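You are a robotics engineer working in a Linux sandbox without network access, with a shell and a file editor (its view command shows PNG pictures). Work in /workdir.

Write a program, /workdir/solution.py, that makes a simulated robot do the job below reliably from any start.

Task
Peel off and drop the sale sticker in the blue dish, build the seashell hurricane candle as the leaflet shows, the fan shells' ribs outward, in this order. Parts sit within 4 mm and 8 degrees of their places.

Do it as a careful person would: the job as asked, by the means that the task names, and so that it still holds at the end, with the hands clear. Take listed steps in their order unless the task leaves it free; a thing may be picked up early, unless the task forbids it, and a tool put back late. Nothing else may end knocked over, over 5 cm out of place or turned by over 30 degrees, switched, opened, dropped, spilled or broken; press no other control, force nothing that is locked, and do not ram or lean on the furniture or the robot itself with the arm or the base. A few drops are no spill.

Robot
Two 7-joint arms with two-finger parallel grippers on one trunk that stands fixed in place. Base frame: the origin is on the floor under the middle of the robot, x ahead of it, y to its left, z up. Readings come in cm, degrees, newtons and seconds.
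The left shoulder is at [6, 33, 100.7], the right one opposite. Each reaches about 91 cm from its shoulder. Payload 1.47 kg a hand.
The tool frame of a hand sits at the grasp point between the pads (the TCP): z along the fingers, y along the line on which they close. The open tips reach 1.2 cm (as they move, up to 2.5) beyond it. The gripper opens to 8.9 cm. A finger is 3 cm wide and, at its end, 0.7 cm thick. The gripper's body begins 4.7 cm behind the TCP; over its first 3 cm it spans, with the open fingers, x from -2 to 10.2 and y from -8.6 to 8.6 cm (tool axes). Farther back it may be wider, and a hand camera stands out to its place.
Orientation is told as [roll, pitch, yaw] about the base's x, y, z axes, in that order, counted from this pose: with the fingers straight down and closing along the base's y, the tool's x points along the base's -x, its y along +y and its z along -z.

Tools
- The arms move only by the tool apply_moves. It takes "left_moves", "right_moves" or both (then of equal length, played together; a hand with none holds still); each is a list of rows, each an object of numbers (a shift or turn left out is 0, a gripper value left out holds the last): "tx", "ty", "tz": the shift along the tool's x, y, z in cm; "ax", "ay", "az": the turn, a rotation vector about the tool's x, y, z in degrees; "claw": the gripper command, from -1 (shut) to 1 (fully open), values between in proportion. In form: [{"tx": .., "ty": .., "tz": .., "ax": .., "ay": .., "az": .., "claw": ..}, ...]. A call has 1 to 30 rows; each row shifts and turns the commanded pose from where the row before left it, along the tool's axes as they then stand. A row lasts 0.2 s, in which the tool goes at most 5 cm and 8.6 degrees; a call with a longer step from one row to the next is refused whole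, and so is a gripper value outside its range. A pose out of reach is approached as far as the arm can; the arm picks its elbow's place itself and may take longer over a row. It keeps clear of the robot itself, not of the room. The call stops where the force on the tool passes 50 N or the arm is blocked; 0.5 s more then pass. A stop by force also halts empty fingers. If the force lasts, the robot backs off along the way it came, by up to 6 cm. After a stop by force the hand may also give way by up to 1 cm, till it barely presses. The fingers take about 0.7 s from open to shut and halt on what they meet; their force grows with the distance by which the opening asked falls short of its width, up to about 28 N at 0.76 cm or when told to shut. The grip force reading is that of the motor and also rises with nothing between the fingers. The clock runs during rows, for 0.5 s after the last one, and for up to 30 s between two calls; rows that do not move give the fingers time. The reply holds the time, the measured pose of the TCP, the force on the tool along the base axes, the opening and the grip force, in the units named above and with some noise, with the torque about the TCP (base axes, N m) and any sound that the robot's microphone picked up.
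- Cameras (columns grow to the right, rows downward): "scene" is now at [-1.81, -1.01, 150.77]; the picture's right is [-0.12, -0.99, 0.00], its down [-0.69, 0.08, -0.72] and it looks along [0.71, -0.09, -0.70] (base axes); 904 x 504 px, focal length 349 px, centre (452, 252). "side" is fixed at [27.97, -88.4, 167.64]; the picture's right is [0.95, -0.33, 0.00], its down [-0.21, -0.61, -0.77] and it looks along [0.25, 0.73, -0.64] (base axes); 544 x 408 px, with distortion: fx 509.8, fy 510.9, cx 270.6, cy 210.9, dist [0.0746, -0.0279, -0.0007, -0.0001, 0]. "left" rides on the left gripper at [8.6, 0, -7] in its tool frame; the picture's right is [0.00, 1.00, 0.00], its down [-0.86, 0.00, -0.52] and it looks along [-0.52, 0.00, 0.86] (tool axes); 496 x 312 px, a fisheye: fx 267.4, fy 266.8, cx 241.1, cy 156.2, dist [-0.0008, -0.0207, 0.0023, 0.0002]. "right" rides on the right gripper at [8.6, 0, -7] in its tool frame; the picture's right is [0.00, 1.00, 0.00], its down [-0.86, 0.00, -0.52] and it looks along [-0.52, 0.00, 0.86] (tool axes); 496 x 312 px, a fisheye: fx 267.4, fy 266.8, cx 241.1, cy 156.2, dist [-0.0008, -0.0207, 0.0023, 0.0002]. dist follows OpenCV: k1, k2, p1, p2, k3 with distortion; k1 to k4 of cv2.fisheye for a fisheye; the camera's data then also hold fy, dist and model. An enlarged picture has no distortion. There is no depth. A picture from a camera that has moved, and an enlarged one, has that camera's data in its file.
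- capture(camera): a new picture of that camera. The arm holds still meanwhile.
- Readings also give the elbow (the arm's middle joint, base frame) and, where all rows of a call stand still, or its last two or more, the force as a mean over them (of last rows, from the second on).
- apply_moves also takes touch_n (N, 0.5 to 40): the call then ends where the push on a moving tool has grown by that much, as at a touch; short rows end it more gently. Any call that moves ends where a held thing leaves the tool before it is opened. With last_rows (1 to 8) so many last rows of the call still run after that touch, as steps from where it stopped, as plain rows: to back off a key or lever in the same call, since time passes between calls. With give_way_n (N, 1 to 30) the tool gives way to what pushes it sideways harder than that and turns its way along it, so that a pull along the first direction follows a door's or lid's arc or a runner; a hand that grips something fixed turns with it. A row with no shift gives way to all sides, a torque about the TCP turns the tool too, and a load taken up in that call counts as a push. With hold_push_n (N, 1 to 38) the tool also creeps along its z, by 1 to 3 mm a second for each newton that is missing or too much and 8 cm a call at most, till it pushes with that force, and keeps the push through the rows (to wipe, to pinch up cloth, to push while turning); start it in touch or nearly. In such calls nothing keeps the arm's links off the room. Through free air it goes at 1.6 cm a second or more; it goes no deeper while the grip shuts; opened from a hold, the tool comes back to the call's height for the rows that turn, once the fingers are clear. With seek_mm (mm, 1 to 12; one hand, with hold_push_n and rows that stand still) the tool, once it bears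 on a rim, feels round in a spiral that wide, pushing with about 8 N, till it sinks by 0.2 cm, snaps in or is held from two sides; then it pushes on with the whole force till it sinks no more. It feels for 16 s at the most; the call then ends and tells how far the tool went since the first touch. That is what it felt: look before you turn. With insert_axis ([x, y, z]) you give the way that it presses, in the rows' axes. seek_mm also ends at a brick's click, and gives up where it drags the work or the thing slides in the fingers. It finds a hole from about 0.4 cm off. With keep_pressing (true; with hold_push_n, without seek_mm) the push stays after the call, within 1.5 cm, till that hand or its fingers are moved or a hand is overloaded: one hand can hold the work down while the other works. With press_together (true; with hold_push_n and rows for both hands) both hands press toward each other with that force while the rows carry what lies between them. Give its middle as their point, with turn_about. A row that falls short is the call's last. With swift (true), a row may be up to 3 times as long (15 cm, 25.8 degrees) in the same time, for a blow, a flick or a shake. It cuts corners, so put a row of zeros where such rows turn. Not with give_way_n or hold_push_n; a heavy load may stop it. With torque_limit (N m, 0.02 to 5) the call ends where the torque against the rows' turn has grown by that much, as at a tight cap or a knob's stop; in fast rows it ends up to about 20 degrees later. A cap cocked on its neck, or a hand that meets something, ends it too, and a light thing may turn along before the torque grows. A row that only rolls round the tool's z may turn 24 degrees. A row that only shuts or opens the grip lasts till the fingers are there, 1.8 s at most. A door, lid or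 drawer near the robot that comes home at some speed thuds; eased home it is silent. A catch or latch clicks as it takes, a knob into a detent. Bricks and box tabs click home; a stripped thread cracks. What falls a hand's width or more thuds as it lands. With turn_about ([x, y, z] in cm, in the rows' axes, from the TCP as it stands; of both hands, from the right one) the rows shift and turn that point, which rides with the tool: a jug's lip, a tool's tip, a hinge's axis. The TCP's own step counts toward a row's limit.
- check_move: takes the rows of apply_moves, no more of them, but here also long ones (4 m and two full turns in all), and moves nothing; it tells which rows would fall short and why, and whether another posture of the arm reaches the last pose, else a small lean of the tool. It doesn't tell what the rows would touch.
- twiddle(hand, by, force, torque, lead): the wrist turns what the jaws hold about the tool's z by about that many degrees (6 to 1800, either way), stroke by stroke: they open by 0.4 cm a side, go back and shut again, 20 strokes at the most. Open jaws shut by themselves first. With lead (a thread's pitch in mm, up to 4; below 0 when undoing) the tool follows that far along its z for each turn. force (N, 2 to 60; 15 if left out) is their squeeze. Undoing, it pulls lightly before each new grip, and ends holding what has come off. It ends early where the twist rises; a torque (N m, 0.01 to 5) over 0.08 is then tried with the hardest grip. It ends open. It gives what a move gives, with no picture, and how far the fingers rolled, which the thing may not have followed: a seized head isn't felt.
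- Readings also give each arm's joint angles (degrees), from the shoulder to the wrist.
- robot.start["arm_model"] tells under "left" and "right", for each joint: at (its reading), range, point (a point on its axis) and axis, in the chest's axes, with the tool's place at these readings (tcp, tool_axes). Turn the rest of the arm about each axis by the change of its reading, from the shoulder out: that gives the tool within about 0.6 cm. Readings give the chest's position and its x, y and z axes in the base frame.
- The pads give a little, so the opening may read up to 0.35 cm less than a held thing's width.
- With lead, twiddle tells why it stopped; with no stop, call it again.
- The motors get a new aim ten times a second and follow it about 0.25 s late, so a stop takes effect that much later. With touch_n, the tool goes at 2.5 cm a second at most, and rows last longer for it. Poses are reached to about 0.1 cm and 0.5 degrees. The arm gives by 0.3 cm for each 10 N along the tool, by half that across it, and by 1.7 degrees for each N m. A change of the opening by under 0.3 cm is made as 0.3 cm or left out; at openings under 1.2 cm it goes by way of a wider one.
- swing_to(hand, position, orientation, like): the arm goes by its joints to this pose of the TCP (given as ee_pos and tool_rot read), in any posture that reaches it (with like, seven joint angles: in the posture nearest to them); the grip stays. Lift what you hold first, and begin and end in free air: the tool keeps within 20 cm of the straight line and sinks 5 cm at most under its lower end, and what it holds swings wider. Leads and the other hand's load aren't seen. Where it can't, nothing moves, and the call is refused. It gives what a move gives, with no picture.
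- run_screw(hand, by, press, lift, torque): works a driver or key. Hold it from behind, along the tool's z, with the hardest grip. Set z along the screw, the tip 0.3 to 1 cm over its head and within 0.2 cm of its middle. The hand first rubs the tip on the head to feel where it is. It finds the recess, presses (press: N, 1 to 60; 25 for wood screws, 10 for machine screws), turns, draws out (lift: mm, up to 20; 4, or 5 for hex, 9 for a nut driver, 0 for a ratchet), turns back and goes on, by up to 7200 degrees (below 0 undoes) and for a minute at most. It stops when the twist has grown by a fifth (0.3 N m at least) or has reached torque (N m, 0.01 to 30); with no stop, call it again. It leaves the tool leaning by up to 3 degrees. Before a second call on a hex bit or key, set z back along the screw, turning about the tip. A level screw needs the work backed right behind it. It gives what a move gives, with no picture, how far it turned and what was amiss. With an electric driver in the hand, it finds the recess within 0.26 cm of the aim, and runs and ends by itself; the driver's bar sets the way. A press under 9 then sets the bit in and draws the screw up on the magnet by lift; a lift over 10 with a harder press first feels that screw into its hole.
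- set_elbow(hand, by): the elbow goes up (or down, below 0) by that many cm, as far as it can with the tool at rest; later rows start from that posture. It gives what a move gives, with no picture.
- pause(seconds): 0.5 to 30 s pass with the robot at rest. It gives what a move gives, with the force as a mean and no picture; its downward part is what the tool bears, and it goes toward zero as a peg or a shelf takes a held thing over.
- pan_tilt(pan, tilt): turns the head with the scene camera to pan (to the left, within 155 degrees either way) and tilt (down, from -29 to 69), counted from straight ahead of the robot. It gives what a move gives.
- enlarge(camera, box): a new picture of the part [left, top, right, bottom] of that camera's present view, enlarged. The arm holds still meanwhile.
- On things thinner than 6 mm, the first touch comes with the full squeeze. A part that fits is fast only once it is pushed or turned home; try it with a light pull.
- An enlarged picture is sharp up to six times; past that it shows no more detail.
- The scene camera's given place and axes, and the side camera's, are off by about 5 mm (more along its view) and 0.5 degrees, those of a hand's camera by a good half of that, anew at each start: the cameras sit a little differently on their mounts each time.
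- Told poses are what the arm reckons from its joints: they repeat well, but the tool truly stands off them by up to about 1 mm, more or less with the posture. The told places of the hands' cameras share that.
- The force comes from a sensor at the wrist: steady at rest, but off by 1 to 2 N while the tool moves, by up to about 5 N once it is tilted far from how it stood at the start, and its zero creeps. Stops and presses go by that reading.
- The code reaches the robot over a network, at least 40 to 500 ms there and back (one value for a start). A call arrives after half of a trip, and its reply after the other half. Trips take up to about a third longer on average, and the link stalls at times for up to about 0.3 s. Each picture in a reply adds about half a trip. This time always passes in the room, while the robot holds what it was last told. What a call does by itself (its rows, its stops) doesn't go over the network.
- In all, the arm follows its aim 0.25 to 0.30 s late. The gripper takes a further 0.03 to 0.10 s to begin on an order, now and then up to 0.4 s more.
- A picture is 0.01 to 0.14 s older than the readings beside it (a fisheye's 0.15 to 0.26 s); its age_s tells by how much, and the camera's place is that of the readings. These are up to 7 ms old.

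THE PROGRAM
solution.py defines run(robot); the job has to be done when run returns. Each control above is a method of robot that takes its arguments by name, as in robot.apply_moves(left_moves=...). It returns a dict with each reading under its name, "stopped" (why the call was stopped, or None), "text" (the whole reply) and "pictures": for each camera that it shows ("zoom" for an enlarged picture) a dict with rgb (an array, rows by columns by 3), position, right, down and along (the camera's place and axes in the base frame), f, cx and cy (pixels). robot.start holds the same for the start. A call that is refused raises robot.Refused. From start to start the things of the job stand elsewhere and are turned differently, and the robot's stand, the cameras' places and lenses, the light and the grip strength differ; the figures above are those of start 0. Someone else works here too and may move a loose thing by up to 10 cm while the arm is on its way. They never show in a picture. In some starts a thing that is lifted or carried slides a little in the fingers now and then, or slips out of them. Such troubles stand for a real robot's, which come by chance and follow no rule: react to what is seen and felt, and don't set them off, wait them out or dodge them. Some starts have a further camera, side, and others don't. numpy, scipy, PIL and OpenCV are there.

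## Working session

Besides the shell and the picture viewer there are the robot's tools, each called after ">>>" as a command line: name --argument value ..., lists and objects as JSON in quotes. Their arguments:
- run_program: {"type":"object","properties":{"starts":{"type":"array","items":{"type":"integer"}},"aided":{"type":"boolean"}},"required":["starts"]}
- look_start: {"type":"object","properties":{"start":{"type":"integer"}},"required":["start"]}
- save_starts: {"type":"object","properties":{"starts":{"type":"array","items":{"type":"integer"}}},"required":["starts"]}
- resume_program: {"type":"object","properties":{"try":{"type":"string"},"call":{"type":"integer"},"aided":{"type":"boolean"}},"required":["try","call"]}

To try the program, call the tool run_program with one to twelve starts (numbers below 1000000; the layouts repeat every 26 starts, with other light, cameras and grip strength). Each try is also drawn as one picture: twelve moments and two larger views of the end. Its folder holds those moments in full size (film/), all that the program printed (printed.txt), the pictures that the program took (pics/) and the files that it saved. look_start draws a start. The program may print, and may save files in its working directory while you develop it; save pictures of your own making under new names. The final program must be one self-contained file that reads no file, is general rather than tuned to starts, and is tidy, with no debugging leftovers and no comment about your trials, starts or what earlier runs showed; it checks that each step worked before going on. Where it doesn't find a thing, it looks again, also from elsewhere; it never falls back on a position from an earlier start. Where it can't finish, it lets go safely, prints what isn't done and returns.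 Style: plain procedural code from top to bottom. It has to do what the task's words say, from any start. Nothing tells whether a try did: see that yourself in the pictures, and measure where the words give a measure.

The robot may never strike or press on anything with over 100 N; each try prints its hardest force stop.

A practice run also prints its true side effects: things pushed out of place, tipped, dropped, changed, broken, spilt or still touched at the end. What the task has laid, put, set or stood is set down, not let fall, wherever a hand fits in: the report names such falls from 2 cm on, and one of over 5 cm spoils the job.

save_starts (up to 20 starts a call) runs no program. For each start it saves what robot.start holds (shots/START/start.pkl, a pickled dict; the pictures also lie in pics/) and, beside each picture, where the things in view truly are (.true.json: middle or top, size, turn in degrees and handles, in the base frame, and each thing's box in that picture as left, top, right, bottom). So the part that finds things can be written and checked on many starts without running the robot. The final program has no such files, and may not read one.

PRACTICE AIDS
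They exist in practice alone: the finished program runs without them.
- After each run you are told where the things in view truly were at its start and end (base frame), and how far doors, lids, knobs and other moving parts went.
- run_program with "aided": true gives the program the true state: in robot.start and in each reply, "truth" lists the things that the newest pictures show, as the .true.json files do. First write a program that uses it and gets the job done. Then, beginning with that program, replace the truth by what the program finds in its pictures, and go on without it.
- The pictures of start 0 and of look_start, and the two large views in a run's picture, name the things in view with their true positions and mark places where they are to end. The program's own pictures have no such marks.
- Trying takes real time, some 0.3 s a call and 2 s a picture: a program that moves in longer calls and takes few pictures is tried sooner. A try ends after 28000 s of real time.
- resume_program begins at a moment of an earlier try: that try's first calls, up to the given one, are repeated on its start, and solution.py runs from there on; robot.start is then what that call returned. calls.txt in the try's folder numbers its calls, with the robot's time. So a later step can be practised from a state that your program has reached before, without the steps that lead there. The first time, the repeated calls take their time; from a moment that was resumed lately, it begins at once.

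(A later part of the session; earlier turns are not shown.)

```bash
cd /workdir && cat p6_plan.py
```

```text
# ---------------------------------------------------------------- choosing hand and grip
# Per kind: the width between the pads, the opening to come and go with, the height needed for a straight way in
# or out, and the variants: (sideways place and height of the grip on the thing, shift across the pad, depth of
# the fingertips past it, lean, cost). Each variant is tried with the camera on every side of the thing.

LEANS = (0, 12, -12, 24, -24)
GRIP = {
    "dish": (0.2, 4, 2, [(0, 6.2, 0, 0, lean, 0) for lean in LEANS]),
    "fan": (0.75, 1.9, 2.2, [(0, 3.1, 0, 1 - abs(lean) / 150, lean, 0.12 * max(0, -lean)) for lean in LEANS]),
    "spiral": (2.03, 2.9, 2.2, [(0, 2.75, 0, 0.8, lean, 0.05 * max(0, -lean)) for lean in LEANS]
               + [(0, 2.7, shift, 0.55, lean, 1 + 2 * shift ** 2 + abs(lean) / 20) for lean in range(-132, 133, 12) for shift in (0, 0.7, -0.7, 1.2, -1.2)]),
    "astride": (2.2, 2.2, 1, [(0, 2.7, 0, -0.6, lean, 0) for lean in range(-132, 133, 6)]),
    "glass": (5.6, 6.8, 5, [(0, 5.4, 0, depth, lean, 1.3 - depth) for lean in LEANS for depth in (1.3, 0.7)]),
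    "candle": (4.5, 5.9, 5.4, [(0, 5.6, 0, depth, lean, 3 * (0.9 - depth)) for lean in LEANS for depth in (0.9, 0.5, 0.2)]
               + [(0, 5, 0, 1, lean, 3) for lean in range(-90, 91, 15)]),
    "chimney": (0.45, 2.6, 6, [(side, 10.6, 0, 1.4, lean, 0) for lean in LEANS for side in (6.25, -6.25)]),
}


def camera_sides(kind):
    return np.array([90, 270]) if kind == "fan" else np.arange(0, 360, 15)


def grips(thing):
    """The tool's poses for all grips of a thing, indexed by camera side and variant."""
    width, _, _, variants = GRIP[thing["kind"]]
    side, height, shift, depth, lean, _ = np.array(variants).T
    R = tool_axes(0 * lean, lean)
    p = np.c_[0 * side, side, height] + R[..., 0] * shift[:, None] + R[..., 2] * (depth - tip_length(width))[:, None]
    around = thing["Q"] @ yawed(camera_sides(thing["kind"]))
    middle = thing["p"] + thing["Q"][:, 0] * (0.17 if thing["kind"] == "fan" else 0)
    return middle + p @ np.swapaxes(around, 1, 2), around[:, None] @ R


def awkwardness(hand, p, R, width, things, headroom=0):
    """A cost for each pose of the hand; it is infinite out of reach and where the gripper would touch something."""
    reach, roll = np.maximum(stretch(hand, p, R), stretch(hand, p + headroom * UP, R))
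    slope = np.degrees(np.arccos(np.clip(-R[..., 2, 2], -1, 1)))
    cost = 0.3 * np.clip(reach - 61, 0, None) + 0.05 * np.clip(roll - 115, 0, None) + 0.03 * slope + 0.1 * np.clip(slope - 45, 0, None)
    fine = (reach < 64) & (roll < 153) & (slope < 64)
    if fine.any():
        cloud = placed(gripper_points(width), p[fine], R[fine])
        room, floor = clearance(cloud, things), (cloud[..., 2] - safe_level(cloud)).min(-1)
        cost[fine] += np.where((room > 0.25) & (floor > 0.15), 5 * np.clip(1.3 - room, 0, None) ** 2, np.inf)
    return np.where(fine, cost, np.inf)


def strains(thing, hand):
    """The cost of each grip of the thing where it stands."""
    (p, R), (_, wide, headroom, variants) = grips(thing), GRIP[thing["kind"]]
    fine = abs(R[..., 2, 1]) < 0.27
    if thing.get("sticker"):
        fine &= abs(wrap(camera_sides("glass"), 180))[:, None] <= 30
    cost = np.full(fine.shape, np.inf)
    cost[fine] = awkwardness(hand, p[fine], R[fine], wide, others(thing), headroom * (0.3 + 0.7 * ("seat" in thing)))
    return cost + np.array(variants)[:, 5] + thing.get("extra", 0)


def keyed(thing):
    """Whether the thing's turn about its own axis matters."""
    return thing["kind"] == "fan" or thing.get("sticker", False)


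def rolled_level(thing):
    """A fallen round thing with its own y axis level, so that two of the camera sides close the fingers level."""
    if tilt_of(thing["Q"]) < 12 or keyed(thing):
        return thing
    return dict(thing, Q=leaning(azimuth(thing["Q"][:, 2]), tilt_of(thing["Q"])))


def ways(things, goals, hands=SHOULDER):
    """For each hand, thing and goal, the easiest grip that takes the thing there, if there is one."""
    plans = []
    for hand in hands if things and goals else []:
        starts = [(thing, strains(thing, hand)) for thing in map(rolled_level, things)]
        for j, goal in enumerate(goals if any(np.isfinite(start).any() for _, start in starts) else []):
            end = strains(dict(goal, name=things[0].get("name")) if len(things) == 1 else goal, hand)
            for i, (thing, start) in enumerate(starts):
                total = start + (end if keyed(goal) else end.min(0))
                total += S["troubles"] * 0.3 * np.random.default_rng(S["troubles"]).random(total.shape)
                cost = total.min() + (length(pose(hand)[0] - PARKED[hand][0]) < 2) - 0.02 * goal["p"][0]
                plans.append(dict(cost=cost, hand=hand, thing=thing, goal=goal, grip=np.unravel_index(total.argmin(), total.shape), pair=(i, j)))
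    return sorted([plan for plan in plans if np.isfinite(plan["cost"])], key=lambda plan: plan["cost"])


def choose(things, goals, hands=SHOULDER):
    return next(iter(ways(things, goals, hands)), None)


def share_out(things, goals):
    """The first move of the easiest way to share the things out among the goals, or None."""
    plans, cost = ways(things, goals), np.full((len(things), len(goals)), 30.0)
    for plan in plans[::-1]:
        cost[plan["pair"]] = plan["cost"]
    pairs = list(zip(*linear_sum_assignment(cost)))
    return next((plan for plan in plans if plan["pair"] in pairs), None)


def free_spots(thing, count=6):
    """Flat places on the board or the rack with room round them, as upright poses of the thing."""
    radius = BODY[thing["kind"]][:, 3].max()
    points = on_board(*grid(np.arange(-7.5, 8, 1.5), np.arange(-30, 31, 1.5)).T, BOARD)
    points[:, 2] = level(points, radius + 1)
    holes = np.array([carried(t, S["board"]["p"], S["board"]["Q"])["p"] for t in RACK_SEATS])
    flat = (level(points, -radius - 0.5) == points[:, 2]) & (points[:, 2] < WAX) & (length((points[:, None] - holes)[..., :2]).min(1) > 2.5)
    room = np.where(flat, clearance(points[:, None] * [1, 1, 0], others(thing)) - radius, 0)
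    score, spots = np.where(room > 2, np.minimum(room, 5) - 0.1 * length(points - S["bed"]["p"]), -np.inf), []
    while len(spots) < count and np.isfinite(score.max()):
        spots.append(dict(kind=thing["kind"], p=points[score.argmax()], Q=np.eye(3), name=thing.get("name")))
        score[length(points - spots[-1]["p"]) < 6] = -np.inf
    if keyed(thing):
        return [dict(spot, Q=yawed(a), sticker=thing.get("sticker", False)) for spot in spots for a in range(0, 360, 45)]
    return spots


def laid_down(spot, towards):
    Q, kind = leaning(towards, 85 if spot["kind"] == "spiral" else 90), spot["kind"]
    return dict(spot, Q=Q, p=spot["p"] + UP * BODY[kind][:, 3].max() - Q[:, 2] * MIDDLE[kind])


def by_way_of_spot(thing, goals, hands):
    """A move to a free spot from which the thing can be taken to a goal; a fallen thing may have to be laid down there first."""
    onward = [dict(spot, extra=plan["cost"]) for spot in free_spots(thing) for plan in [choose([spot], goals, hands)] if plan]
    plan = choose([thing], onward)
    if plan or tilt_of(thing["Q"]) < 30:
        return plan
    lying = [(laid_down(spot, towards), spot) for spot in onward[:3] for towards in (180, 135, 225, 90, 270)]
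    return choose([thing], [dict(a, extra=then["cost"]) for a, b in lying for then in [choose([a], [b])] if then])


def rolling_clear(thing):
    """A sideways push for a fallen spiral that lies too close to something for the fingers, or None."""
    plans, thing = [], rolled_level(thing)
    for hand in SHOULDER:
        for way in (thing["Q"][:, 1], -thing["Q"][:, 1]):
            cost = strains(dict(thing, kind="astride", p=thing["p"] + 0.45 * way), hand) + strains(dict(thing, p=thing["p"] + 2 * way), hand).min()
            plans.append(dict(cost=cost.min(), hand=hand, thing=thing, way=way, grip=np.unravel_index(cost.argmin(), cost.shape)))
    return min([plan for plan in plans if np.isfinite(plan["cost"])], key=lambda plan: plan["cost"], default=None)


def make_way(things, goals, hands=SHOULDER):
    """A move that brings one of the things nearer to a goal which no single grip takes it to, or None."""
    for thing in things:
        plan = by_way_of_spot(thing, goals, hands) or thing["kind"] == "spiral" and tilt_of(thing["Q"]) > 70 and rolling_clear(thing)
        if plan:
            return plan
    movable = [t for t in S["loose"] if t["kind"] != "dish" and t["name"] not in S["shifted"]]
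    for neighbour in sorted(movable, key=lambda t: min(length(t["p"] - thing["p"]) for thing in things)):
        if 0 < min(length(neighbour["p"] - thing["p"]) for thing in things) < 14:
            plan = choose([neighbour], [spot for spot in free_spots(neighbour) if all(length(spot["p"] - t["p"]) > 14 for t in things)])
            if plan:
                return dict(plan, shifting=True)


def next_move(kind):
    """The next move toward filling the seats of a kind; a far seat may be filled from a near one by the other hand."""
    numbers = [k for k, s in enumerate(SEATS) if s["kind"] == kind]
    empty, filled = [target(k) for k in numbers if k not in S["seated"]], [seat(k) for k in numbers if k in S["seated"]]
    loose = [t for t in S["loose"] if t["kind"] == kind]
    check(loose, f"a {kind} wasn't found")
    return share_out(loose, empty) or choose([s for s in filled if choose(loose, [s])], empty) or make_way(loose, empty)
```

```bash
cd /workdir && cat p7_job.py
```

```text
# ---------------------------------------------------------------- picking and placing

# PLAY: how far a held thing is apt to slide down in the fingers, and to swing about three axes.
# HOVER: the heights over its seat at which it is looked at on the way down.

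HOVER = {"fan": (6.2, 3.8, 2.1), "spiral": (6.2, 3.8, 2.1), "glass": (7.2, 2.1), "candle": (7.5, 5.5), "chimney": (9.6, 6, 2.1)}
PLAY = {"fan": (0.04, [1.5, 1.2, 0.5]), "spiral": (0.04, [3, 4, 0]), "glass": (0.4, [0.7, 3, 0]), "candle": (0.4, [0.7, 3, 0]), "chimney": (0.3, [1, 2, 1.5])}


def gripping(hand, kind):
    return abs(opening(hand) - GRIP[kind][0]) < {"chimney": 0.33, "fan": 0.12}.get(kind, 0.4)


def holding(hand):
    return opening(hand) > 0.1


def forget(thing):
    S["loose"] = [t for t in S["loose"] if t["name"] != thing.get("name")]
    S["seated"] = [k for k in S["seated"] if k != thing.get("seat")]


def clear_of(thing, p, R):
    """How far the hand has to rise from a grip for its fingertips to be above the thing."""
    tips = placed(gripper_points(GRIP[thing["kind"]][1]), p, R)[:, 2].min()
    return surface_of(thing)[:, 2].max() + 1.2 + 1.8 * thing.get("sticker", 0) - tips


def close_views(hand, thing):
    """Close pictures of a thing from the hand and, unless the arm is in the way, from the head."""
    views = look([hand, "scene"], centre_of(thing), 3 + 1.3 * BODY[thing["kind"]][:, 3].max())
    return [view for view in views if view["camera"] == hand or colour_at(view, surface_of(thing))[1].mean() > 0.15]


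def pick(plan):
    """Looks from above, goes down, looks again and grips; plans anew if the thing has moved."""
    hand, thing, kind = plan["hand"], plan["thing"], plan["thing"]["kind"]
    park(other_hand(hand))
    p, R = (a[plan["grip"]] for a in grips(thing))
    above = clear_of(thing, p, R) * UP
    travel(hand, p + above, within_reach(hand, p + above, R), GRIP[kind][1])
    for attempt in range(4):
        seen = sight(thing, close_views(hand, thing))
        check(seen, f"the {kind} isn't where it was")
        moved, thing = length(centre_of(seen) - centre_of(thing)), seen
        if "name" in thing:
            S["loose"] = [thing if t["name"] == thing["name"] else t for t in S["loose"]]
        down = length(pose(hand)[0] - p) < 0.4
        if down and moved < 0.3:
            break
        if down or moved > 1:
            rise(hand, max(0.1, (p + above - pose(hand)[0])[2]))
        if moved > 1:
            return False
        p, R = (a[plan["grip"]] for a in grips(thing))
        go(hand, [(p + above - 0.5 * UP, within_reach(hand, p + above, R))])
        if move(hand, [(p, R)], step=0.5, touch_n=4):
            rise(hand, (p + above - pose(hand)[0])[2])
    else:
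        check(False, f"the fingers didn't get round the {kind}")
    set_jaws(hand, 0)
    if not gripping(hand, kind):
        set_jaws(hand, GRIP[kind][1])
        check(False, f"the {kind} wasn't gripped")
    load = relative(thing, *pose(hand))
    load["p"][1] = relative(thing, *(a[plan["grip"]] for a in grips(thing)))["p"][1]
    forget(thing)
    S["held"][hand] = dict({key: load[key] for key in load if key != "seat"}, grip=plan["grip"], origin=thing)
    stopped = rise(hand, 2, 0.6)
    check(not stopped and holding(hand), f"the {kind} didn't come up: {stopped}")
    return True


def measure_held(hand, views):
    """Measures how the thing sits in the fingers; it may have slid or swung there. For a shell, the peg counts most."""
    thing, (p, R) = held(hand), pose(hand)
    across = unit(np.cross(R[:, 1], UP))
    axes = np.array([across, R[:, 1], np.cross(across, R[:, 1])]).T
    slide, twist = PLAY[thing["kind"]]
    seen = settle(thing, views, [0.12, 0.04 if thing["kind"] == "fan" else 0.08, slide], twist, axes=axes)
    if seen["score"] > 0.15:
        if thing["kind"] in ("fan", "spiral") and tilt_of(seen["Q"]) < 30:
            seen = settle(seen, [dict(view, band=(0, seen["p"][2] + 1.5)) for view in views], [0.06, 0.04, 0], [0, 0, 0], FINE[2:], axes)
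        S["held"][hand] = relative(with_sticker(seen, views) if thing.get("sticker") else seen, p, R)


def tool_for(hand, goal, side):
    """The tool's pose that brings the held thing to the goal."""
    load = S["held"][hand]
    R = grips(goal)[1][side, load["grip"][1]]
    R = turn(np.degrees(np.cross(R @ load["Q"][:, 2], goal["Q"][:, 2]))) @ R
    return goal["p"] - R @ load["p"], R


def easiest_goal(hand, goals):
    load, options = S["held"][hand], []
    for goal in goals:
        cost = strains(goal, hand)[:, load["grip"][1]]
        side = load["grip"][0] if keyed(goal) else cost.argmin()
        options.append((cost[side], side, goal))
    cost, side, goal = min(options, key=lambda option: option[0], default=(np.inf, 0, None))
    check(np.isfinite(cost), f"there is no place to set the {load['kind']} down")
    return goal, side


def aim_at(hand, goal, side):
    """Brings the held thing just over the goal, measuring it and the bed on the way; returns the goal as it now is.

    The hand's pictures from all heights count together, as only the held thing keeps its place in them.
    """
    kind, sunk, earlier = goal["kind"], goal.get("sunk", 0), []
    heights = HOVER[kind] if "seat" in goal else (sunk + 4, sunk + 1.5)
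    for attempt in range(3):
        p, R = tool_for(hand, goal, side)
        travel(hand, p + heights[0] * UP, within_reach(hand, p + heights[0] * UP, R))
        if "seat" not in goal or measure_bed(look([hand], S["bed"]["p"] + UP, 9)):
            break
        check(attempt < 2 and find_bed(), "the wax bed isn't where it was")
        goal, side = easiest_goal(hand, [target(goal["seat"])])
    for height in heights:
        if height < heights[0]:
            p, R = tool_for(hand, goal, side)
            go(hand, [(p + height * UP, within_reach(hand, p + height * UP, R))], step=0.5, touch_n=4)
        views = close_views(hand, dict(held(hand), p=held(hand)["p"] - UP))
        if "seat" in goal:
            if height == heights[1 if kind == "chimney" else -1]:
                check(measure_bed(look([hand], S["bed"]["p"] + UP, 9)), "the wax bed has moved")
            align_head(views)
            goal = target(goal["seat"])
        unobstructed(views, held(hand))
        if height < heights[0] or kind not in ("fan", "spiral"):
            measure_held(hand, views + [dict(view, aim=centre_of(held(hand)), **mount(hand)) for view in earlier])
        earlier += views[:1]
    return goal, side


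def is_down(hand, goal):
    """Whether the held thing has gone all the way in; the hand also stops high if the thing has slid in the fingers."""
    thing, sunk = held(hand), goal.get("sunk", 0)
    high = (thing["p"] - goal["p"])[2]
    if high < 0.55 or high > sunk + 2:
        return high < 0.55
    views = close_views(hand, thing)
    heights = [0, high, sunk - 0.1] if high > sunk > 0 else [0, high]
    trials = [dict(thing, p=thing["p"] + (height - high) * UP) for height in heights]
    scores = [settle(t, unobstructed(views, t), [0.1, 0.1, 0.08], [2, 2, 0])["score"] for t in trials]
    chosen = np.argmax(np.array(scores) + 0.05 * (np.array(heights) > 0))
    S["held"][hand] = relative(trials[chosen], *pose(hand))
    return chosen == 0


def lower(hand, goal, side, aside=0):
    """Lowers the held thing straight into its place, or a little aside, with two light pushes; says whether it went in."""
    (p, R), sunk = tool_for(hand, goal, side), goal.get("sunk", 0)
    if np.any(aside):
        rise(hand, sunk + 0.4 - (pose(hand)[0] - p)[2], 0.6)
    go(hand, [(p + aside + (sunk + 0.6) * UP, R)], step=0.3, touch_n=3)
    wait()
    for force in (3, 4) if sunk else (3,):
        move(hand, [(p + aside - 0.3 * UP, R)], step=0.4 if sunk > 2 else 0.16, touch_n=force)
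        check(holding(hand), f"the {goal['kind']} left the fingers")
        if (held(hand)["p"] - goal["p"])[2] < 0.55:
            return True
    return False


def insert(hand, goal, side):
    """Brings the held thing into the goal. If it lands on a rim, taps round that spot, aims anew, and at last feels for the hole."""
    for attempt in range(3):
        goal, side = aim_at(hand, goal, side)
        if lower(hand, goal, side) or is_down(hand, goal):
            return goal
        if "sunk" in goal:
            ring = heading(np.array([0, 180, 90, 270]) + 45 * attempt) @ goal["Q"].T
            if any(lower(hand, goal, side, aside) for aside in ring * (0.1 + 0.04 * attempt + 0.04 * BODY[goal["kind"]][:, 3].max())):
                return goal
            if attempt == 2:
                send(hand, [{"tx": 0.0}] * 5, hold_push_n=5, seek_mm=3, insert_axis=[float(v) for v in -pose(hand)[1][2]])
            if is_down(hand, goal):
                return goal
        rise(hand, 1.5, 0.6)
    check(False, f"the {goal['kind']} didn't go into its place")


def place(hand, goals):
    """Sets the held thing down at the easiest of the goals, and looks how it sits."""
    goal, side = easiest_goal(hand, goals)
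    kind, S["in doubt"] = goal["kind"], goal.get("seat")
    goal = insert(hand, goal, side)
    thing = dict(held(hand), p=goal["p"], Q=held(hand)["Q"] if goal.get("sticker") else goal["Q"])
    set_jaws(hand, GRIP[kind][1])
    S["held"][hand] = None
    check(not rise(hand, clear_of(thing, *pose(hand)), 1.5), "the hand didn't come free")
    if "seat" in goal:
        S["seated"].append(goal["seat"])
        measure_bed(look([hand], S["bed"]["p"] + UP, 9))
        seen = in_seat(goal["seat"], close_views(hand, goal))
        forget(goal)
    else:
        seen = dict(kind=kind, p=thing["p"], Q=thing["Q"], sticker=goal.get("sticker", False), score=1)
        seen = inspect(seen) if tilt_of(goal["Q"]) > 30 else seen
    check(seen, f"the {kind} isn't where it was set")
    note([seen])
    S["in doubt"] = None


def roll_clear(plan):
    """Sets the fingertips astride the top of a fallen spiral and draws it sideways."""
    hand, thing, way = plan["hand"], plan["thing"], plan["way"]
    park(other_hand(hand))
    p, R = (a[plan["grip"]] for a in grips(dict(thing, kind="astride", p=thing["p"] + 0.45 * way)))
    travel(hand, p + 2 * UP, R, GRIP["astride"][1])
    seen = sight(thing, close_views(hand, thing))
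    check(seen and length(centre_of(seen) - centre_of(thing)) < 1, "the spiral isn't where it was")
    p = p + centre_of(seen) - centre_of(thing)
    go(hand, [(p + UP, R)])
    move(hand, [(p - 0.1 * UP, R)], step=0.1, touch_n=2)
    move(hand, [(pose(hand)[0] + 2.4 * way, R)], step=0.3, touch_n=8)
    rise(hand, 4, 1)
    forget(thing)
    seen = inspect(dict(seen, p=seen["p"] + 2 * way))
    check(seen, "the spiral has rolled away")
    note([seen])


def transfer(plan):
    check(plan, "no grip was found")
    if "way" in plan:
        roll_clear(plan)
    elif pick(plan):
        place(plan["hand"], [plan["goal"]])
        if plan.get("shifting"):
            S["shifted"].append(S["named"])


# ---------------------------------------------------------------- the sticker

PEEL_PATH = ((1, 0.6), (1.8, 1.8), (2.6, 2.8), (3.4, 3.8), (4.6, 4.4), (7, 4.4))


def pinch_pose(glass, lean):
    """The left tool's pose on the sticker's free tab; it leans away from the right hand, which leans by lean."""
    R = glass["Q"] @ turn([0, 60 - lean, 0]) @ tool_axes(-90)
    return glass["p"] + glass["Q"] @ [2.6, 0, 6.95] - R[:, 2] * tip_length(0.2), R


def peeling_places():
    """Poses of the glass low over the bed, the sticker to the left, at which both hands have room."""
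    off_middle, lean = abs(camera_sides("glass") - 180)[:, None], np.array(GRIP["glass"][3])[:, 4]
    extra = np.where((off_middle <= 30) & (lean > 0), 0.08 * off_middle + 0.05 * (24 - lean), np.inf)
    goals = []
    for shift in grid([-7, -3], [-3, 2, 7], [3, 7]):
        goal = dict(kind="glass", p=S["bed"]["p"] + shift, Q=yawed(90), sticker=True)
        p, R = pinch_pose(goal, 18)
        path = p + [[0, 0, 0], [0, 4.6, -4.4], [0, 7, -4.4]]
        cost = awkwardness("left", path, np.tile(R, (3, 1, 1)), 2.2, [t for t in others() if t["kind"] != "glass"], 3).max()
        if np.isfinite(cost) and clearance(surface_of(goal)[None], [t for t in others() if t["kind"] != "glass"])[0] > 1:
            goals.append(dict(goal, extra=extra + cost + 0.3 * shift[2]))
    return goals


def peel():
    """The right hand holds the glass while the left pinches the sticker's tab and pulls it outward and down."""
    glasses = [t for t in S["loose"] if t.get("sticker")]
    check(glasses, "the glass with the sticker wasn't found")
    goals = peeling_places()
    plan = choose(glasses, goals, ["right"])
    if not plan:
        return transfer(make_way(glasses, goals, ["right"]))
    if not pick(plan):
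        return
    travel("right", *tool_for("right", plan["goal"], plan["grip"][0]))
    lean = GRIP["glass"][3][plan["grip"][1]][4]
    for attempt in range(3):
        p, R = pinch_pose(held("right"), lean)
        if not attempt:
            travel("left", p - 10 * R[:, 2], R, 2.2)
        go("left", [(p - 4 * R[:, 2], R)], step=2)
        measure_held("right", look(["left", "right", "scene"], centre_of(held("right")) + UP, 6))
        glass = held("right")
        p, R = pinch_pose(glass, lean)
        go("left", [(p - 3 * R[:, 2], R)])
        move("left", [(p, R)], step=0.5, touch_n=4)
        set_jaws("left", 0)
        if opening("left") > 0.07:
            move("left", [(p + glass["Q"] @ [out, 0, -down], R) for out, down in PEEL_PATH], step=0.3)
            left_on = share(look(["right", "scene"], centre_of(glass), 6), patch_of_sticker(held("right"), 0), yellow)
            if left_on < 0.1 and opening("left") > 0.07:
                S["sticker"], S["held"]["right"]["sticker"] = "in the hand", False
                return
            check(left_on >= 0.1, "the sticker has left the fingers")
        set_jaws("left", 2.2)
    check(False, "the sticker didn't come off")


def find_dish(middle, half):
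    """Looks for the dish round middle and notes where it stands; returns it, or None."""
    for dish in blobs("dish", look(["left", "scene"], middle, half), middle, half, 1):
        S["loose"] = [t for t in S["loose"] if t["kind"] != "dish"]
        note([dict(dish, score=1)])
        return S["loose"][-1]


def drop_sticker():
    """Lets the sticker go low over the dish, and looks whether it lies in it."""
    dish = next((t for t in S["loose"] if t["kind"] == "dish"), None)
    for attempt in range(4):
        if not dish:
            park("left")
            dish = find_dish(on_board(0, 22, 93), 22) or find_dish(on_board(0, -22, 93), 22)
        check(dish, "the blue dish wasn't found")
        cost = strains(dish, "left")
        check(np.isfinite(cost.min()), "the blue dish is out of reach")
        p, R = (a[np.unravel_index(cost.argmin(), cost.shape)] for a in grips(dish))
        travel("left", p + 5 * UP, within_reach("left", p + 5 * UP, R))
        was, dish = dish, find_dish(dish["p"], 13)
        if dish and length(dish["p"] - was["p"]) < 1.2:
            break
    else:
        check(False, "the hand didn't get over the blue dish")
    go("left", [(p + dish["p"] - was["p"], R)], step=1.5)
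    S["sticker"] = "let go"
    set_jaws("left", GRIP["dish"][1])
    rise("left", 7)
    inside = dish["p"] + UP + np.vstack([heading(np.arange(0, 360, 5)) * r for r in np.arange(0.2, 3.4, 0.2)])
    if share(look(["left", "scene"], dish["p"], 7), inside, yellow) > 0.01:
        S["sticker"] = "in the dish"


# ---------------------------------------------------------------- the job

def put_down(hand):
    load = S["held"][hand]
    origin = [load["origin"]] if "seat" in load["origin"] or load["kind"] == "fan" else []
    spots = free_spots(load)
    place(hand, origin + [dict(spot, extra=3) for spot in spots]
          + [dict(laid_down(spot, a), extra=9) for spot in spots for a in range(0, 360, 45) if tilt_of(load["origin"]["Q"]) > 30])


def let_go(hand):
    """Lowers what the hand holds till it touches, opens, and draws back."""
    p, R = pose(hand)
    move(hand, [(p - (surface_of(held(hand))[:, 2].min() - COUNTER) * UP, R)], step=0.3, touch_n=3)
    set_jaws(hand, GRIP[S["held"][hand]["kind"]][1])
    S["held"][hand] = None


def recover():
    """After a mishap: empties the hands safely and lifts them clear."""
    for hand in SHOULDER:
        if not holding(hand):
            S["held"][hand] = None
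        p, R = pose(hand)
        if length(p - pose(other_hand(hand))[0]) < 20 and not S["held"][hand]:
            move(hand, [(p - 8 * R[:, 2], R)], step=1.5)
        elif p[2] < 108 and not S["held"][hand]:
            rise(hand, 6, 1.5)
    for hand in SHOULDER:
        if S["held"][hand]:
            try:
                park(other_hand(hand))
                put_down(hand)
            except (RuntimeError, S["robot"].Refused) as trouble:
                print("While setting down:", trouble)
                if S["held"][hand]:
                    let_go(hand)
                rise(hand, 6, 1.5)
    S["unsure"] = S["sticker"] != "in the hand"


def undone():
    sticker = [] if S["sticker"] in ("let go", "in the dish") else ["sticker"]
    return sticker + [s["kind"] for k, s in enumerate(SEATS) if k not in S["seated"]]


def step():
    if S["unsure"]:
        survey()
    elif S["sticker"] == "in the hand":
        drop_sticker()
    elif S["held"]["right"]:
        park("left")
        put_down("right")
    elif S["sticker"] == "on the glass":
        peel()
    else:
        transfer(next_move(undone()[0]))


def run(robot):
    S.update(robot=robot, reading=robot.start, arm_model=robot.start["arm_model"], held=dict.fromkeys(SHOULDER), loose=[], seated=[], shifted=[], named=0,
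             troubles=0, unsure=True, pan=None, sticker="on the glass", bed=dict(Q=np.eye(3)), calibrated=dict.fromkeys(SHOULDER, 0),
             correction={camera: np.zeros(6) for camera in ("left", "right", "scene")},
             lenses={hand: robot.capture(camera=hand)["pictures"][hand] for hand in SHOULDER})
    S["in doubt"] = None
    for _ in range(70):
        if S["troubles"] > 9 or not (undone() or S["unsure"]):
            break
        try:
            step()
        except (RuntimeError, robot.Refused) as trouble:
            print("Trouble:", trouble)
            S["troubles"] += 1
            recover()
    for hand in SHOULDER:
        try:
            park(hand)
        except (RuntimeError, robot.Refused) as trouble:
            print("Trouble:", trouble)
    if S["sticker"] == "let go":
        print("The sticker was let go over the dish, but wasn't seen in it.")
    print("Not done: " + ", ".join(undone()) if undone() else "The hurricane candle is built.")
```

```bash
cd /workdir && cat dev.py; cat p1_shapes.py
```

```text
# ---- development logging
import time as _time, pickle as _pickle, traceback as _tb
np.set_printoptions(precision=2,suppress=True,linewidth=200)
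D={'truth':None,'n':0,'log':None}
_NAME={'fan':'fan shell','spiral':'spiral','glass':'small glass','candle':'candle','chimney':'chimney','dish':'blue dish','bed':'wax bed'}
_HC={'fan':2.2,'spiral':2.8,'glass':3.1,'candle':3.75,'chimney':6,'dish':.95,'bed':0}
def _log(*a):
    if D['log'] is None: D['log']=open('log.txt','w')
    print('%4.0f'%S['reading']['time'],*a,file=D['log'],flush=True)
def _err(t,R=None):
    T=D['truth']
    if not T or not t: return ''
    T=T['things'] if isinstance(T,dict) else T
    c=t['p']+t['Q'][:,2]*_HC[t['kind']]; L=[x for x in T if _NAME[t['kind']] in x['name'] and 'size' in x]
    if not L: return 'err?'
    b=min(L,key=lambda x:length(c-x['centre'])); e=c-b['centre']
    return 'err%s t%.0f/%s'%(e if R is None else e@R,tilt_of(t['Q']),b['tilt'])+(' yaw%.0f'%wrap(azimuth(t['Q'][:,0])-b['yaw']-270,90 if t['kind']=='bed' else 360) if t['kind'] in('bed','fan') or t.get('sticker') else '')
def _draw(tag,views,ths):
    D['n']+=1; ims=[]
    for v in views:
        im=v['rgb'].astype(float); im=(im*(240/np.percentile(im,98))).clip(0,255).astype('uint8')
        im[cv2.morphologyEx(v['hidden'].astype('uint8'),cv2.MORPH_GRADIENT,np.ones((2,2)))>0]=(0,200,0)
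        for t in ths:
            if t and t['kind'] in OUTLINE:
                u,T=projected(t['kind'],v,t['p'][None],t['Q'][None])
                for a,b in zip(u[0],T[0]):
                    if abs(b)>1e-3 and abs(a)<3000:
                        b=b*scale_of(v)*.25; cv2.line(im,(int((a-b).real*8),int((a-b).imag*8)),(int((a+b).real*8),int((a+b).imag*8)),(0,60,255),1,cv2.LINE_AA,3)
        ims.append(im[:496,204:700] if im.shape[1]>800 and tag!='survey' else im[:496])
    if ims: cv2.imwrite('d%03d_%s.jpg'%(D['n'],tag),np.hstack([np.pad(i,((0,496-len(i)),(0,0),(0,0))) for i in ims])[:,:,::-1],[1,88])
    return '#%d'%D['n']
def _dump(tag,views,thing):
    V=[{k:(cv2.imencode('.png',x)[1] if k=='rgb' else x) for k,x in v.items() if isinstance(k,str) and k not in('colours',)} for v in views]
    _pickle.dump((V,thing,{k:x for k,x in S.items() if k not in('robot','lenses')},D['truth']),open('d%03d_%s.pkl'%(D['n'],tag),'wb'))
class _Proxy:
    def __init__(s,r): s.r=r; s.start=r.start; s.Refused=r.Refused
    def __getattr__(s,n):
        def f(**k):
            r=getattr(s.r,n)(**k); D['truth']=r.get('truth',D['truth']); D['calls']=D.get('calls',0)+1
            if 'seek_mm' in k: _log('   SEEK',(r['stopped'] or '')[30:70],[l[-40:] for l in r['text'].split('\n') if 'since' in l])
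            elif n=='set_elbow': D['elb']=D.get('elb',0)+1; D['elb']<4 and _log('   ELBOW',k['hand'],S['reading'][k['hand']+'_elbow'],r[k['hand']+'_elbow'],'%.1f s'%(r['time']-S['reading']['time']),r['stopped'])
            elif r.get('stopped') and D.get('quiet'): D['touches'].append('z%.2f F%s'%(r[D['hand']+'_ee_pos'][2],(np.array(r[D['hand']+'_contact_force'])@D['goal']['Q']).round(1)))
            elif r.get('stopped'): _log('   STOP',r['stopped'][11:70],[(r[h+'_ee_pos'],r[h+'_contact_force']) for h in SHOULDER if h+'_moves' in k])
            if 'heard' in r.get('text',''): _log('   HEARD',[l for l in r['text'].split('\n') if 'heard' in l])
            return r
        return f
def _wrap(name,after=None,before=None):
    f=globals()[name]
    def g(*a,**k):
        x=before(*a,**k) if before else None
        r=f(*a,**k)
        if after: after(r,x,*a,**k)
        return r
    globals()[name]=g
def _sc(t): return '%.2f'%t['score'] if t else 'None'
_wrap('settle',lambda r,x,*a,**k:D.update(last=r))
_wrap('sight',lambda r,x,t,v:(_log('  sight',t['kind'],_sc(r),_sc(D['last']),'moved %.2f'%length(centre_of(r)-centre_of(t)) if r else '',_err(r or t),_draw('sight',v,[r or t])),_dump('sight',v,t)))
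_wrap('measure_held',lambda r,x,h,v:(_log('  held',_sc(D['last']),'before',x[0],'after',_err(held(h),pose(h)[1]),_draw('held',v,[held(h)])),_dump('held',v,(h,x[1]))),lambda h,v:(_err(held(h),pose(h)[1]),dict(S['held'][h])))
_wrap('measure_bed',lambda r,x,v:(_log('  bed',r,_sc(D['last']),'moved',(S['bed']['p']-x['p'])[:2],_err(S['bed']),_draw('bed',v,[S['bed']])),_dump('bed',v,x)) if not r or D['last']['score']<.35 or length(S['bed']['p']-x['p'])>.15 else 0,lambda v:S['bed'])
_wrap('in_seat',lambda r,x,k,v:(_log('  in_seat',k,bool(r),r and sits_in(r,seat(k)),_sc(D['last']),'off',centre_of(D['last'])-centre_of(seat(k)),'tilt %.0f'%tilt_of(D['last']['Q']),'seat',_err(seat(k)),_draw('in',v,[D['last']])),_dump('in',v,seat(k))))
_wrap('inspect',lambda r,x,t:_log('  inspect',_sc(t),centre_of(t),'->',_sc(r),_sc(D['last']),_err(r or t),'az %.0f'%azimuth(D['last']['Q'][:,2]),_draw('inspect',D['views'][-2:],[D['last']])))
_wrap('look',lambda r,x,*a:D.update(views=(D.get('views',[])+r)[-8:]))
_wrap('calibrate',lambda r,x,h:_log('  calibrate',h,'%.2f'%S['calibrated'][h],S['correction'][h]))
_wrap('search',lambda r,x,areas:(_log(' search',*['%s %s %s'%(t['kind'][:2],_sc(t),centre_of(t).round(0).astype(int)) for t in S['loose'] if t['name']>x[0]],S['seated']),[_draw('survey',v,S['loose']) for v,_,_ in areas]),lambda areas:[S['named']]+[(D.update(n=D['n']+1),_dump('area',v,(m,h))) for v,m,h in areas])
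_wrap('pick',None,lambda pl:_log('PICK call',D['calls'],pl['hand'],pl['thing']['kind'],pl['thing'].get('seat',''),centre_of(pl['thing']).round(1),'tilt %.0f'%tilt_of(pl['thing']['Q']),'->',pl['goal'].get('seat',pl['goal']['p']),'side',camera_sides(pl['thing']['kind'])[pl['grip'][0]],GRIP[pl['thing']['kind']][3][pl['grip'][1]][:5],'cost %.1f'%pl['cost']))
_wrap('roll_clear',None,lambda pl:_log('ROLL call',D['calls'],pl['hand'],centre_of(pl['thing']),pl['way'],GRIP['astride'][3][pl['grip'][1]]))
_wrap('set_jaws',lambda r,x,h,w:_log('  jaws',h,w,'->',opening(h),x,'F',S['reading'][h+'_contact_force']),lambda h,w:('foot %.2f'%held(h)['p'][2]+' '+_err(held(h))) if held(h) and w else '')
_wrap('lower',lambda r,x,h,g,s,a=0:(_log('  lower',a@g['Q'] if np.any(a) else '',r,'high %.2f'%(held(h)['p']-g['p'])[2],*D['touches']),D.update(quiet=0)),lambda h,g,*a:D.update(quiet=1,touches=[],goal=g,hand=h))
_wrap('is_down',lambda r,x,h,g:(_log('  is_down',r,'high %.2f'%(held(h)['p']-g['p'])[2],_err(held(h)),_draw('down',D['views'][-2:],[held(h)])),_dump('down',D['views'][-2:],(h,x,g))),lambda h,g:dict(S['held'][h]))
_wrap('recover',None,lambda:D.update(quiet=0) or _log('TROUBLE',_tb.format_exc().strip().split('\n')[-1],[l.split(', in ')[-1] for l in _tb.format_exc().split('\n') if ', in ' in l and not l.endswith(' g')]))
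_wrap('drop_sticker',lambda r,x:_log('STICKER',S['sticker'],'%.3f'%D['share'],_draw('dish',D['views'][-2:],[])))
_wrap('share',lambda r,x,*a:D.update(share=np.max(r)))
_wrap('peel',lambda r,x:_log('PEEL',S['sticker'],'left %.2f'%D['share'],opening('left'),_draw('peel',D['views'][-2:],[held('right')])))
_rec=recover
def recover():
    _rec()
    if S['troubles']>=3: S['troubles']=99
_run=run
def run(robot):
    t0=_time.process_time()
    try: _run(_Proxy(robot))
    except Exception: _log('CRASH',_tb.format_exc()); print(_tb.format_exc()[-600:])
    _log('END',undone(),'troubles',S['troubles'],'cpu %.0f'%(_time.process_time()-t0))

# ---------------------------------------------------------------- outlines of the things
# An outline is rows of (point, tangent) in the thing's own axes; the tangent's length is its weight.

def circle(x, y, z, r, n):
    u = heading(np.arange(n) * 360 / n)
    return np.hstack([u * r + [x, y, z], np.cross(UP, u) * 6.28 * r / n])


def polyline(corners, step):
    rows = []
    for a, b in zip(np.array(corners[:-1], float), np.array(corners[1:], float)):
        n = max(1, round(length(b - a) / step))
        rows += [np.r_[a + (b - a) * (i + 0.5) / n, (b - a) / n] for i in range(n)]
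    return np.array(rows)


def rectangle(x0, x1, y0, y1, z, step):
    return polyline([(x0, y0, z), (x1, y0, z), (x1, y1, z), (x0, y1, z), (x0, y0, z)], step)


def wire(*parts):
    rows = np.vstack(parts)
    return lambda eye: (rows[None, :, :3], rows[None, :, 3:])


def lathe(profile, step, creases=(), belly=None):
    """Outline of a solid of revolution, given as (radius, height) corners, for eyes in its own axes."""
    sides = polyline([(r, 0, h) for r, h in profile], step)
    sides = np.repeat(sides[abs(sides[:, 5]) > 1e-6], 2, axis=0)
    hand = np.resize([1, -1], len(sides))
    rings = []
    for i in range(1, len(profile) - 1):
        (r0, h0), (r, h), (r1, h1) = profile[i - 1:i + 2]
        n = max(6, round(6.28 * r / step))
        rings += [(r, h, 6.28 * (k + 0.5) / n, 6.28 * r / n, h - h0, r0 - r, h1 - h, r - r1, i in creases) for k in range(n)]
    r, h, angle, arc, out0, up0, out1, up1, crease = np.array(rings).T

    def outline(eye):
        v = unit(eye - [0, 0, profile[-1][1] / 2])
        across, along, phase = length(v[:, :2])[:, None] + 1e-6, v[:, 2:], np.arctan2(v[:, 1:2], v[:, :1])
        c = sides[:, 3] / sides[:, 5] * along / across
        a = np.hstack([hand * np.arccos(np.clip(c, -1, 1)), np.broadcast_to(angle, (len(v), len(r)))]) + phase
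        front0, front1 = out0 * across * np.cos(angle) + up0 * along > 0, out1 * across * np.cos(angle) + up1 * along > 0
        shown = np.hstack([abs(c) < 1, np.where(crease > 0, front0 | front1, front0 ^ front1)])
        x, y, radius = np.cos(a), np.sin(a), np.r_[sides[:, 0], r]
        P = np.stack([x * radius, y * radius, np.broadcast_to(np.r_[sides[:, 2], h], a.shape)], -1)
        flare, around = np.r_[sides[:, 3], 0 * r], np.r_[0 * hand, arc]
        T = np.stack([x * flare - y * around, y * flare + x * around, np.broadcast_to(np.r_[sides[:, 5], 0 * r], a.shape)], -1)
        if belly:
            d = [0, 0, belly[1]] - P
            depth = np.einsum("nki,ni->nk", d, v)
            shown &= (depth < 0.6) | ((d * d).sum(-1) - depth ** 2 > belly[0] ** 2)
        return P, T * shown[..., None]
    return outline


REVERSED = [1, 1, 1, -1, -1, -1]


def bed_outline():
    parts = [circle(0, 0, 1.2, 2.9, 36)]
    for k in range(4):
        parts.append(circle(*heading(45 + 90 * k)[:2] * 4.6, 1.2, 0.66, 12))
        slot = rectangle(4.135, 5.065, -0.865, 0.865, 1.2, 0.4)
        parts.append((slot.reshape(-1, 3) @ yawed(90 * k).T).reshape(-1, 6))
    return wire(circle(0, 0, 1.2, 5.89, 72), np.vstack(parts) * REVERSED)


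def open_fingers_outline():
    one = np.vstack([polyline([(-1.43, 4.44, -2.37), (-1.43, 4.44, 0.83)], 0.2), polyline([(-1.2, 4.44, 1.03), (1, 4.44, 1.03)], 0.2),
                     polyline([(1.65, 4.69, 0.86), (1.65, 5.06, 0.86)], 0.06), polyline([(1.65, 5.09, 0.88), (1.65, 5.09, 0.08)], 0.1)])
    return wire(one, one * [1, -1, 1, 1, -1, 1] * REVERSED)


def beaker(radius, wall, height, step):
    """A clear vessel: a dark rim, and fainter sides and foot."""
    n = round(6.28 * radius / step)
    rings = wire(circle(0, 0, height, radius, n), circle(0, 0, height, radius - wall, n), circle(0, 0, 0, radius, n) * [1, 1, 1, .8, .8, .8])
    sides = lathe([(0, 0), (radius, 0), (radius, height), (0, height)], step)

    def outline(eye):
        (P, T), count = sides(eye), 2 * round(height / step)
        return [np.concatenate([a[:, :count], np.repeat(b, len(eye), 0)], 1) for a, b in zip((P, T), rings(eye))]
    return outline


def fan_outline():
    """The blade's rim and the peg; the bulge of the ribbed side (+x) shows only from the side."""
    half = [(0.8, 1.96), (1.75, 2.6), (1.89, 2.95), (1.68, 3.63), (0.95, 4.19), (0, 4.35)]
    rim = polyline([(-0.28, y, h) for y, h in half + [(-y, h) for y, h in half[-2::-1]]], 0.3)
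    bulge = polyline([(0.6 - 0.18 * y * y, y, 3) for y in np.linspace(-1.75, 1.75, 7)], 0.3)
    posts = [polyline([(x, y, 0), (x, y, 1.6)], 0.4) for x in (-0.4, 0.4) for y in (-0.8, 0.8)]
    peg = np.vstack(posts + [rectangle(-0.4, 0.4, -0.8, 0.8, 0, 0.4)])
    rows, outward = np.vstack([rim, bulge, peg]), unit(np.cross(rim[:, 3:], [1, 0, 0]))

    def outline(eye):
        v = unit(eye - [0, 0, 2.6])
        points = np.repeat(rows[None, :, :3], len(v), 0)
        points[:, :len(rim), 0] += 0.3 * np.clip(-10 * (v @ outward.T) * v[:, :1], 0, 1)
        in_front = (peg[:, 0] * v[:, :1] > 0) & (abs(peg[:, 0]) > 0.39) | (peg[:, 1] * v[:, 1:2] > 0) & (abs(peg[:, 1]) > 0.79)
        weight = np.hstack([np.ones((len(v), len(rim))), np.repeat(np.clip(1.3 - 2.5 * abs(v[:, :1]), 0, 1), len(bulge), 1), 0.6 * in_front])
        return points, rows[:, 3:] * weight[..., None]
    return outline


RACK_HOLES = [np.array([1.5, 12.7 + 5.6 * k, 0]) for k in range(4)]
OUTLINE = {
    "bed": bed_outline(),
    "base": lathe([(0, -1.15), (7.5, -1.15), (7.5, 0.4), (0, 0.4)], 0.8, creases=(2,)),
    "fingers": open_fingers_outline(),
    "board": wire(rectangle(-11.2, 11.2, -32.9, 32.9, 0, 2) * [1, 1, 1, .3, .3, .3], polyline([(9, 10.3, 1), (-1, 10.3, 1), (-1, 31.9, 1), (9, 31.9, 1)], 1.5) * [1, 1, 1, .4, .4, .4],
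                  *[circle(x, y, 1, 0.66, 12) for x, y, _ in RACK_HOLES]),
    "spiral": lathe([(0, 0), (0.57, 0.12), (0.58, 1.6), (1.02, 2.6), (0.92, 3.3), (0, 5.6)], 0.4, creases=(2,), belly=(0.95, 2.8)),
    "candle": lathe([(0, 0), (2.25, 0), (2.25, 6.72), (2.12, 6.85), (0.08, 6.85), (0.08, 7.5), (0, 7.5)], 0.5, creases=(3,)),
    "fan": fan_outline(),
    "glass": beaker(2.77, 0.23, 6.2, 0.6),
    "chimney": beaker(6.36, 0.22, 12, 1),
}
```

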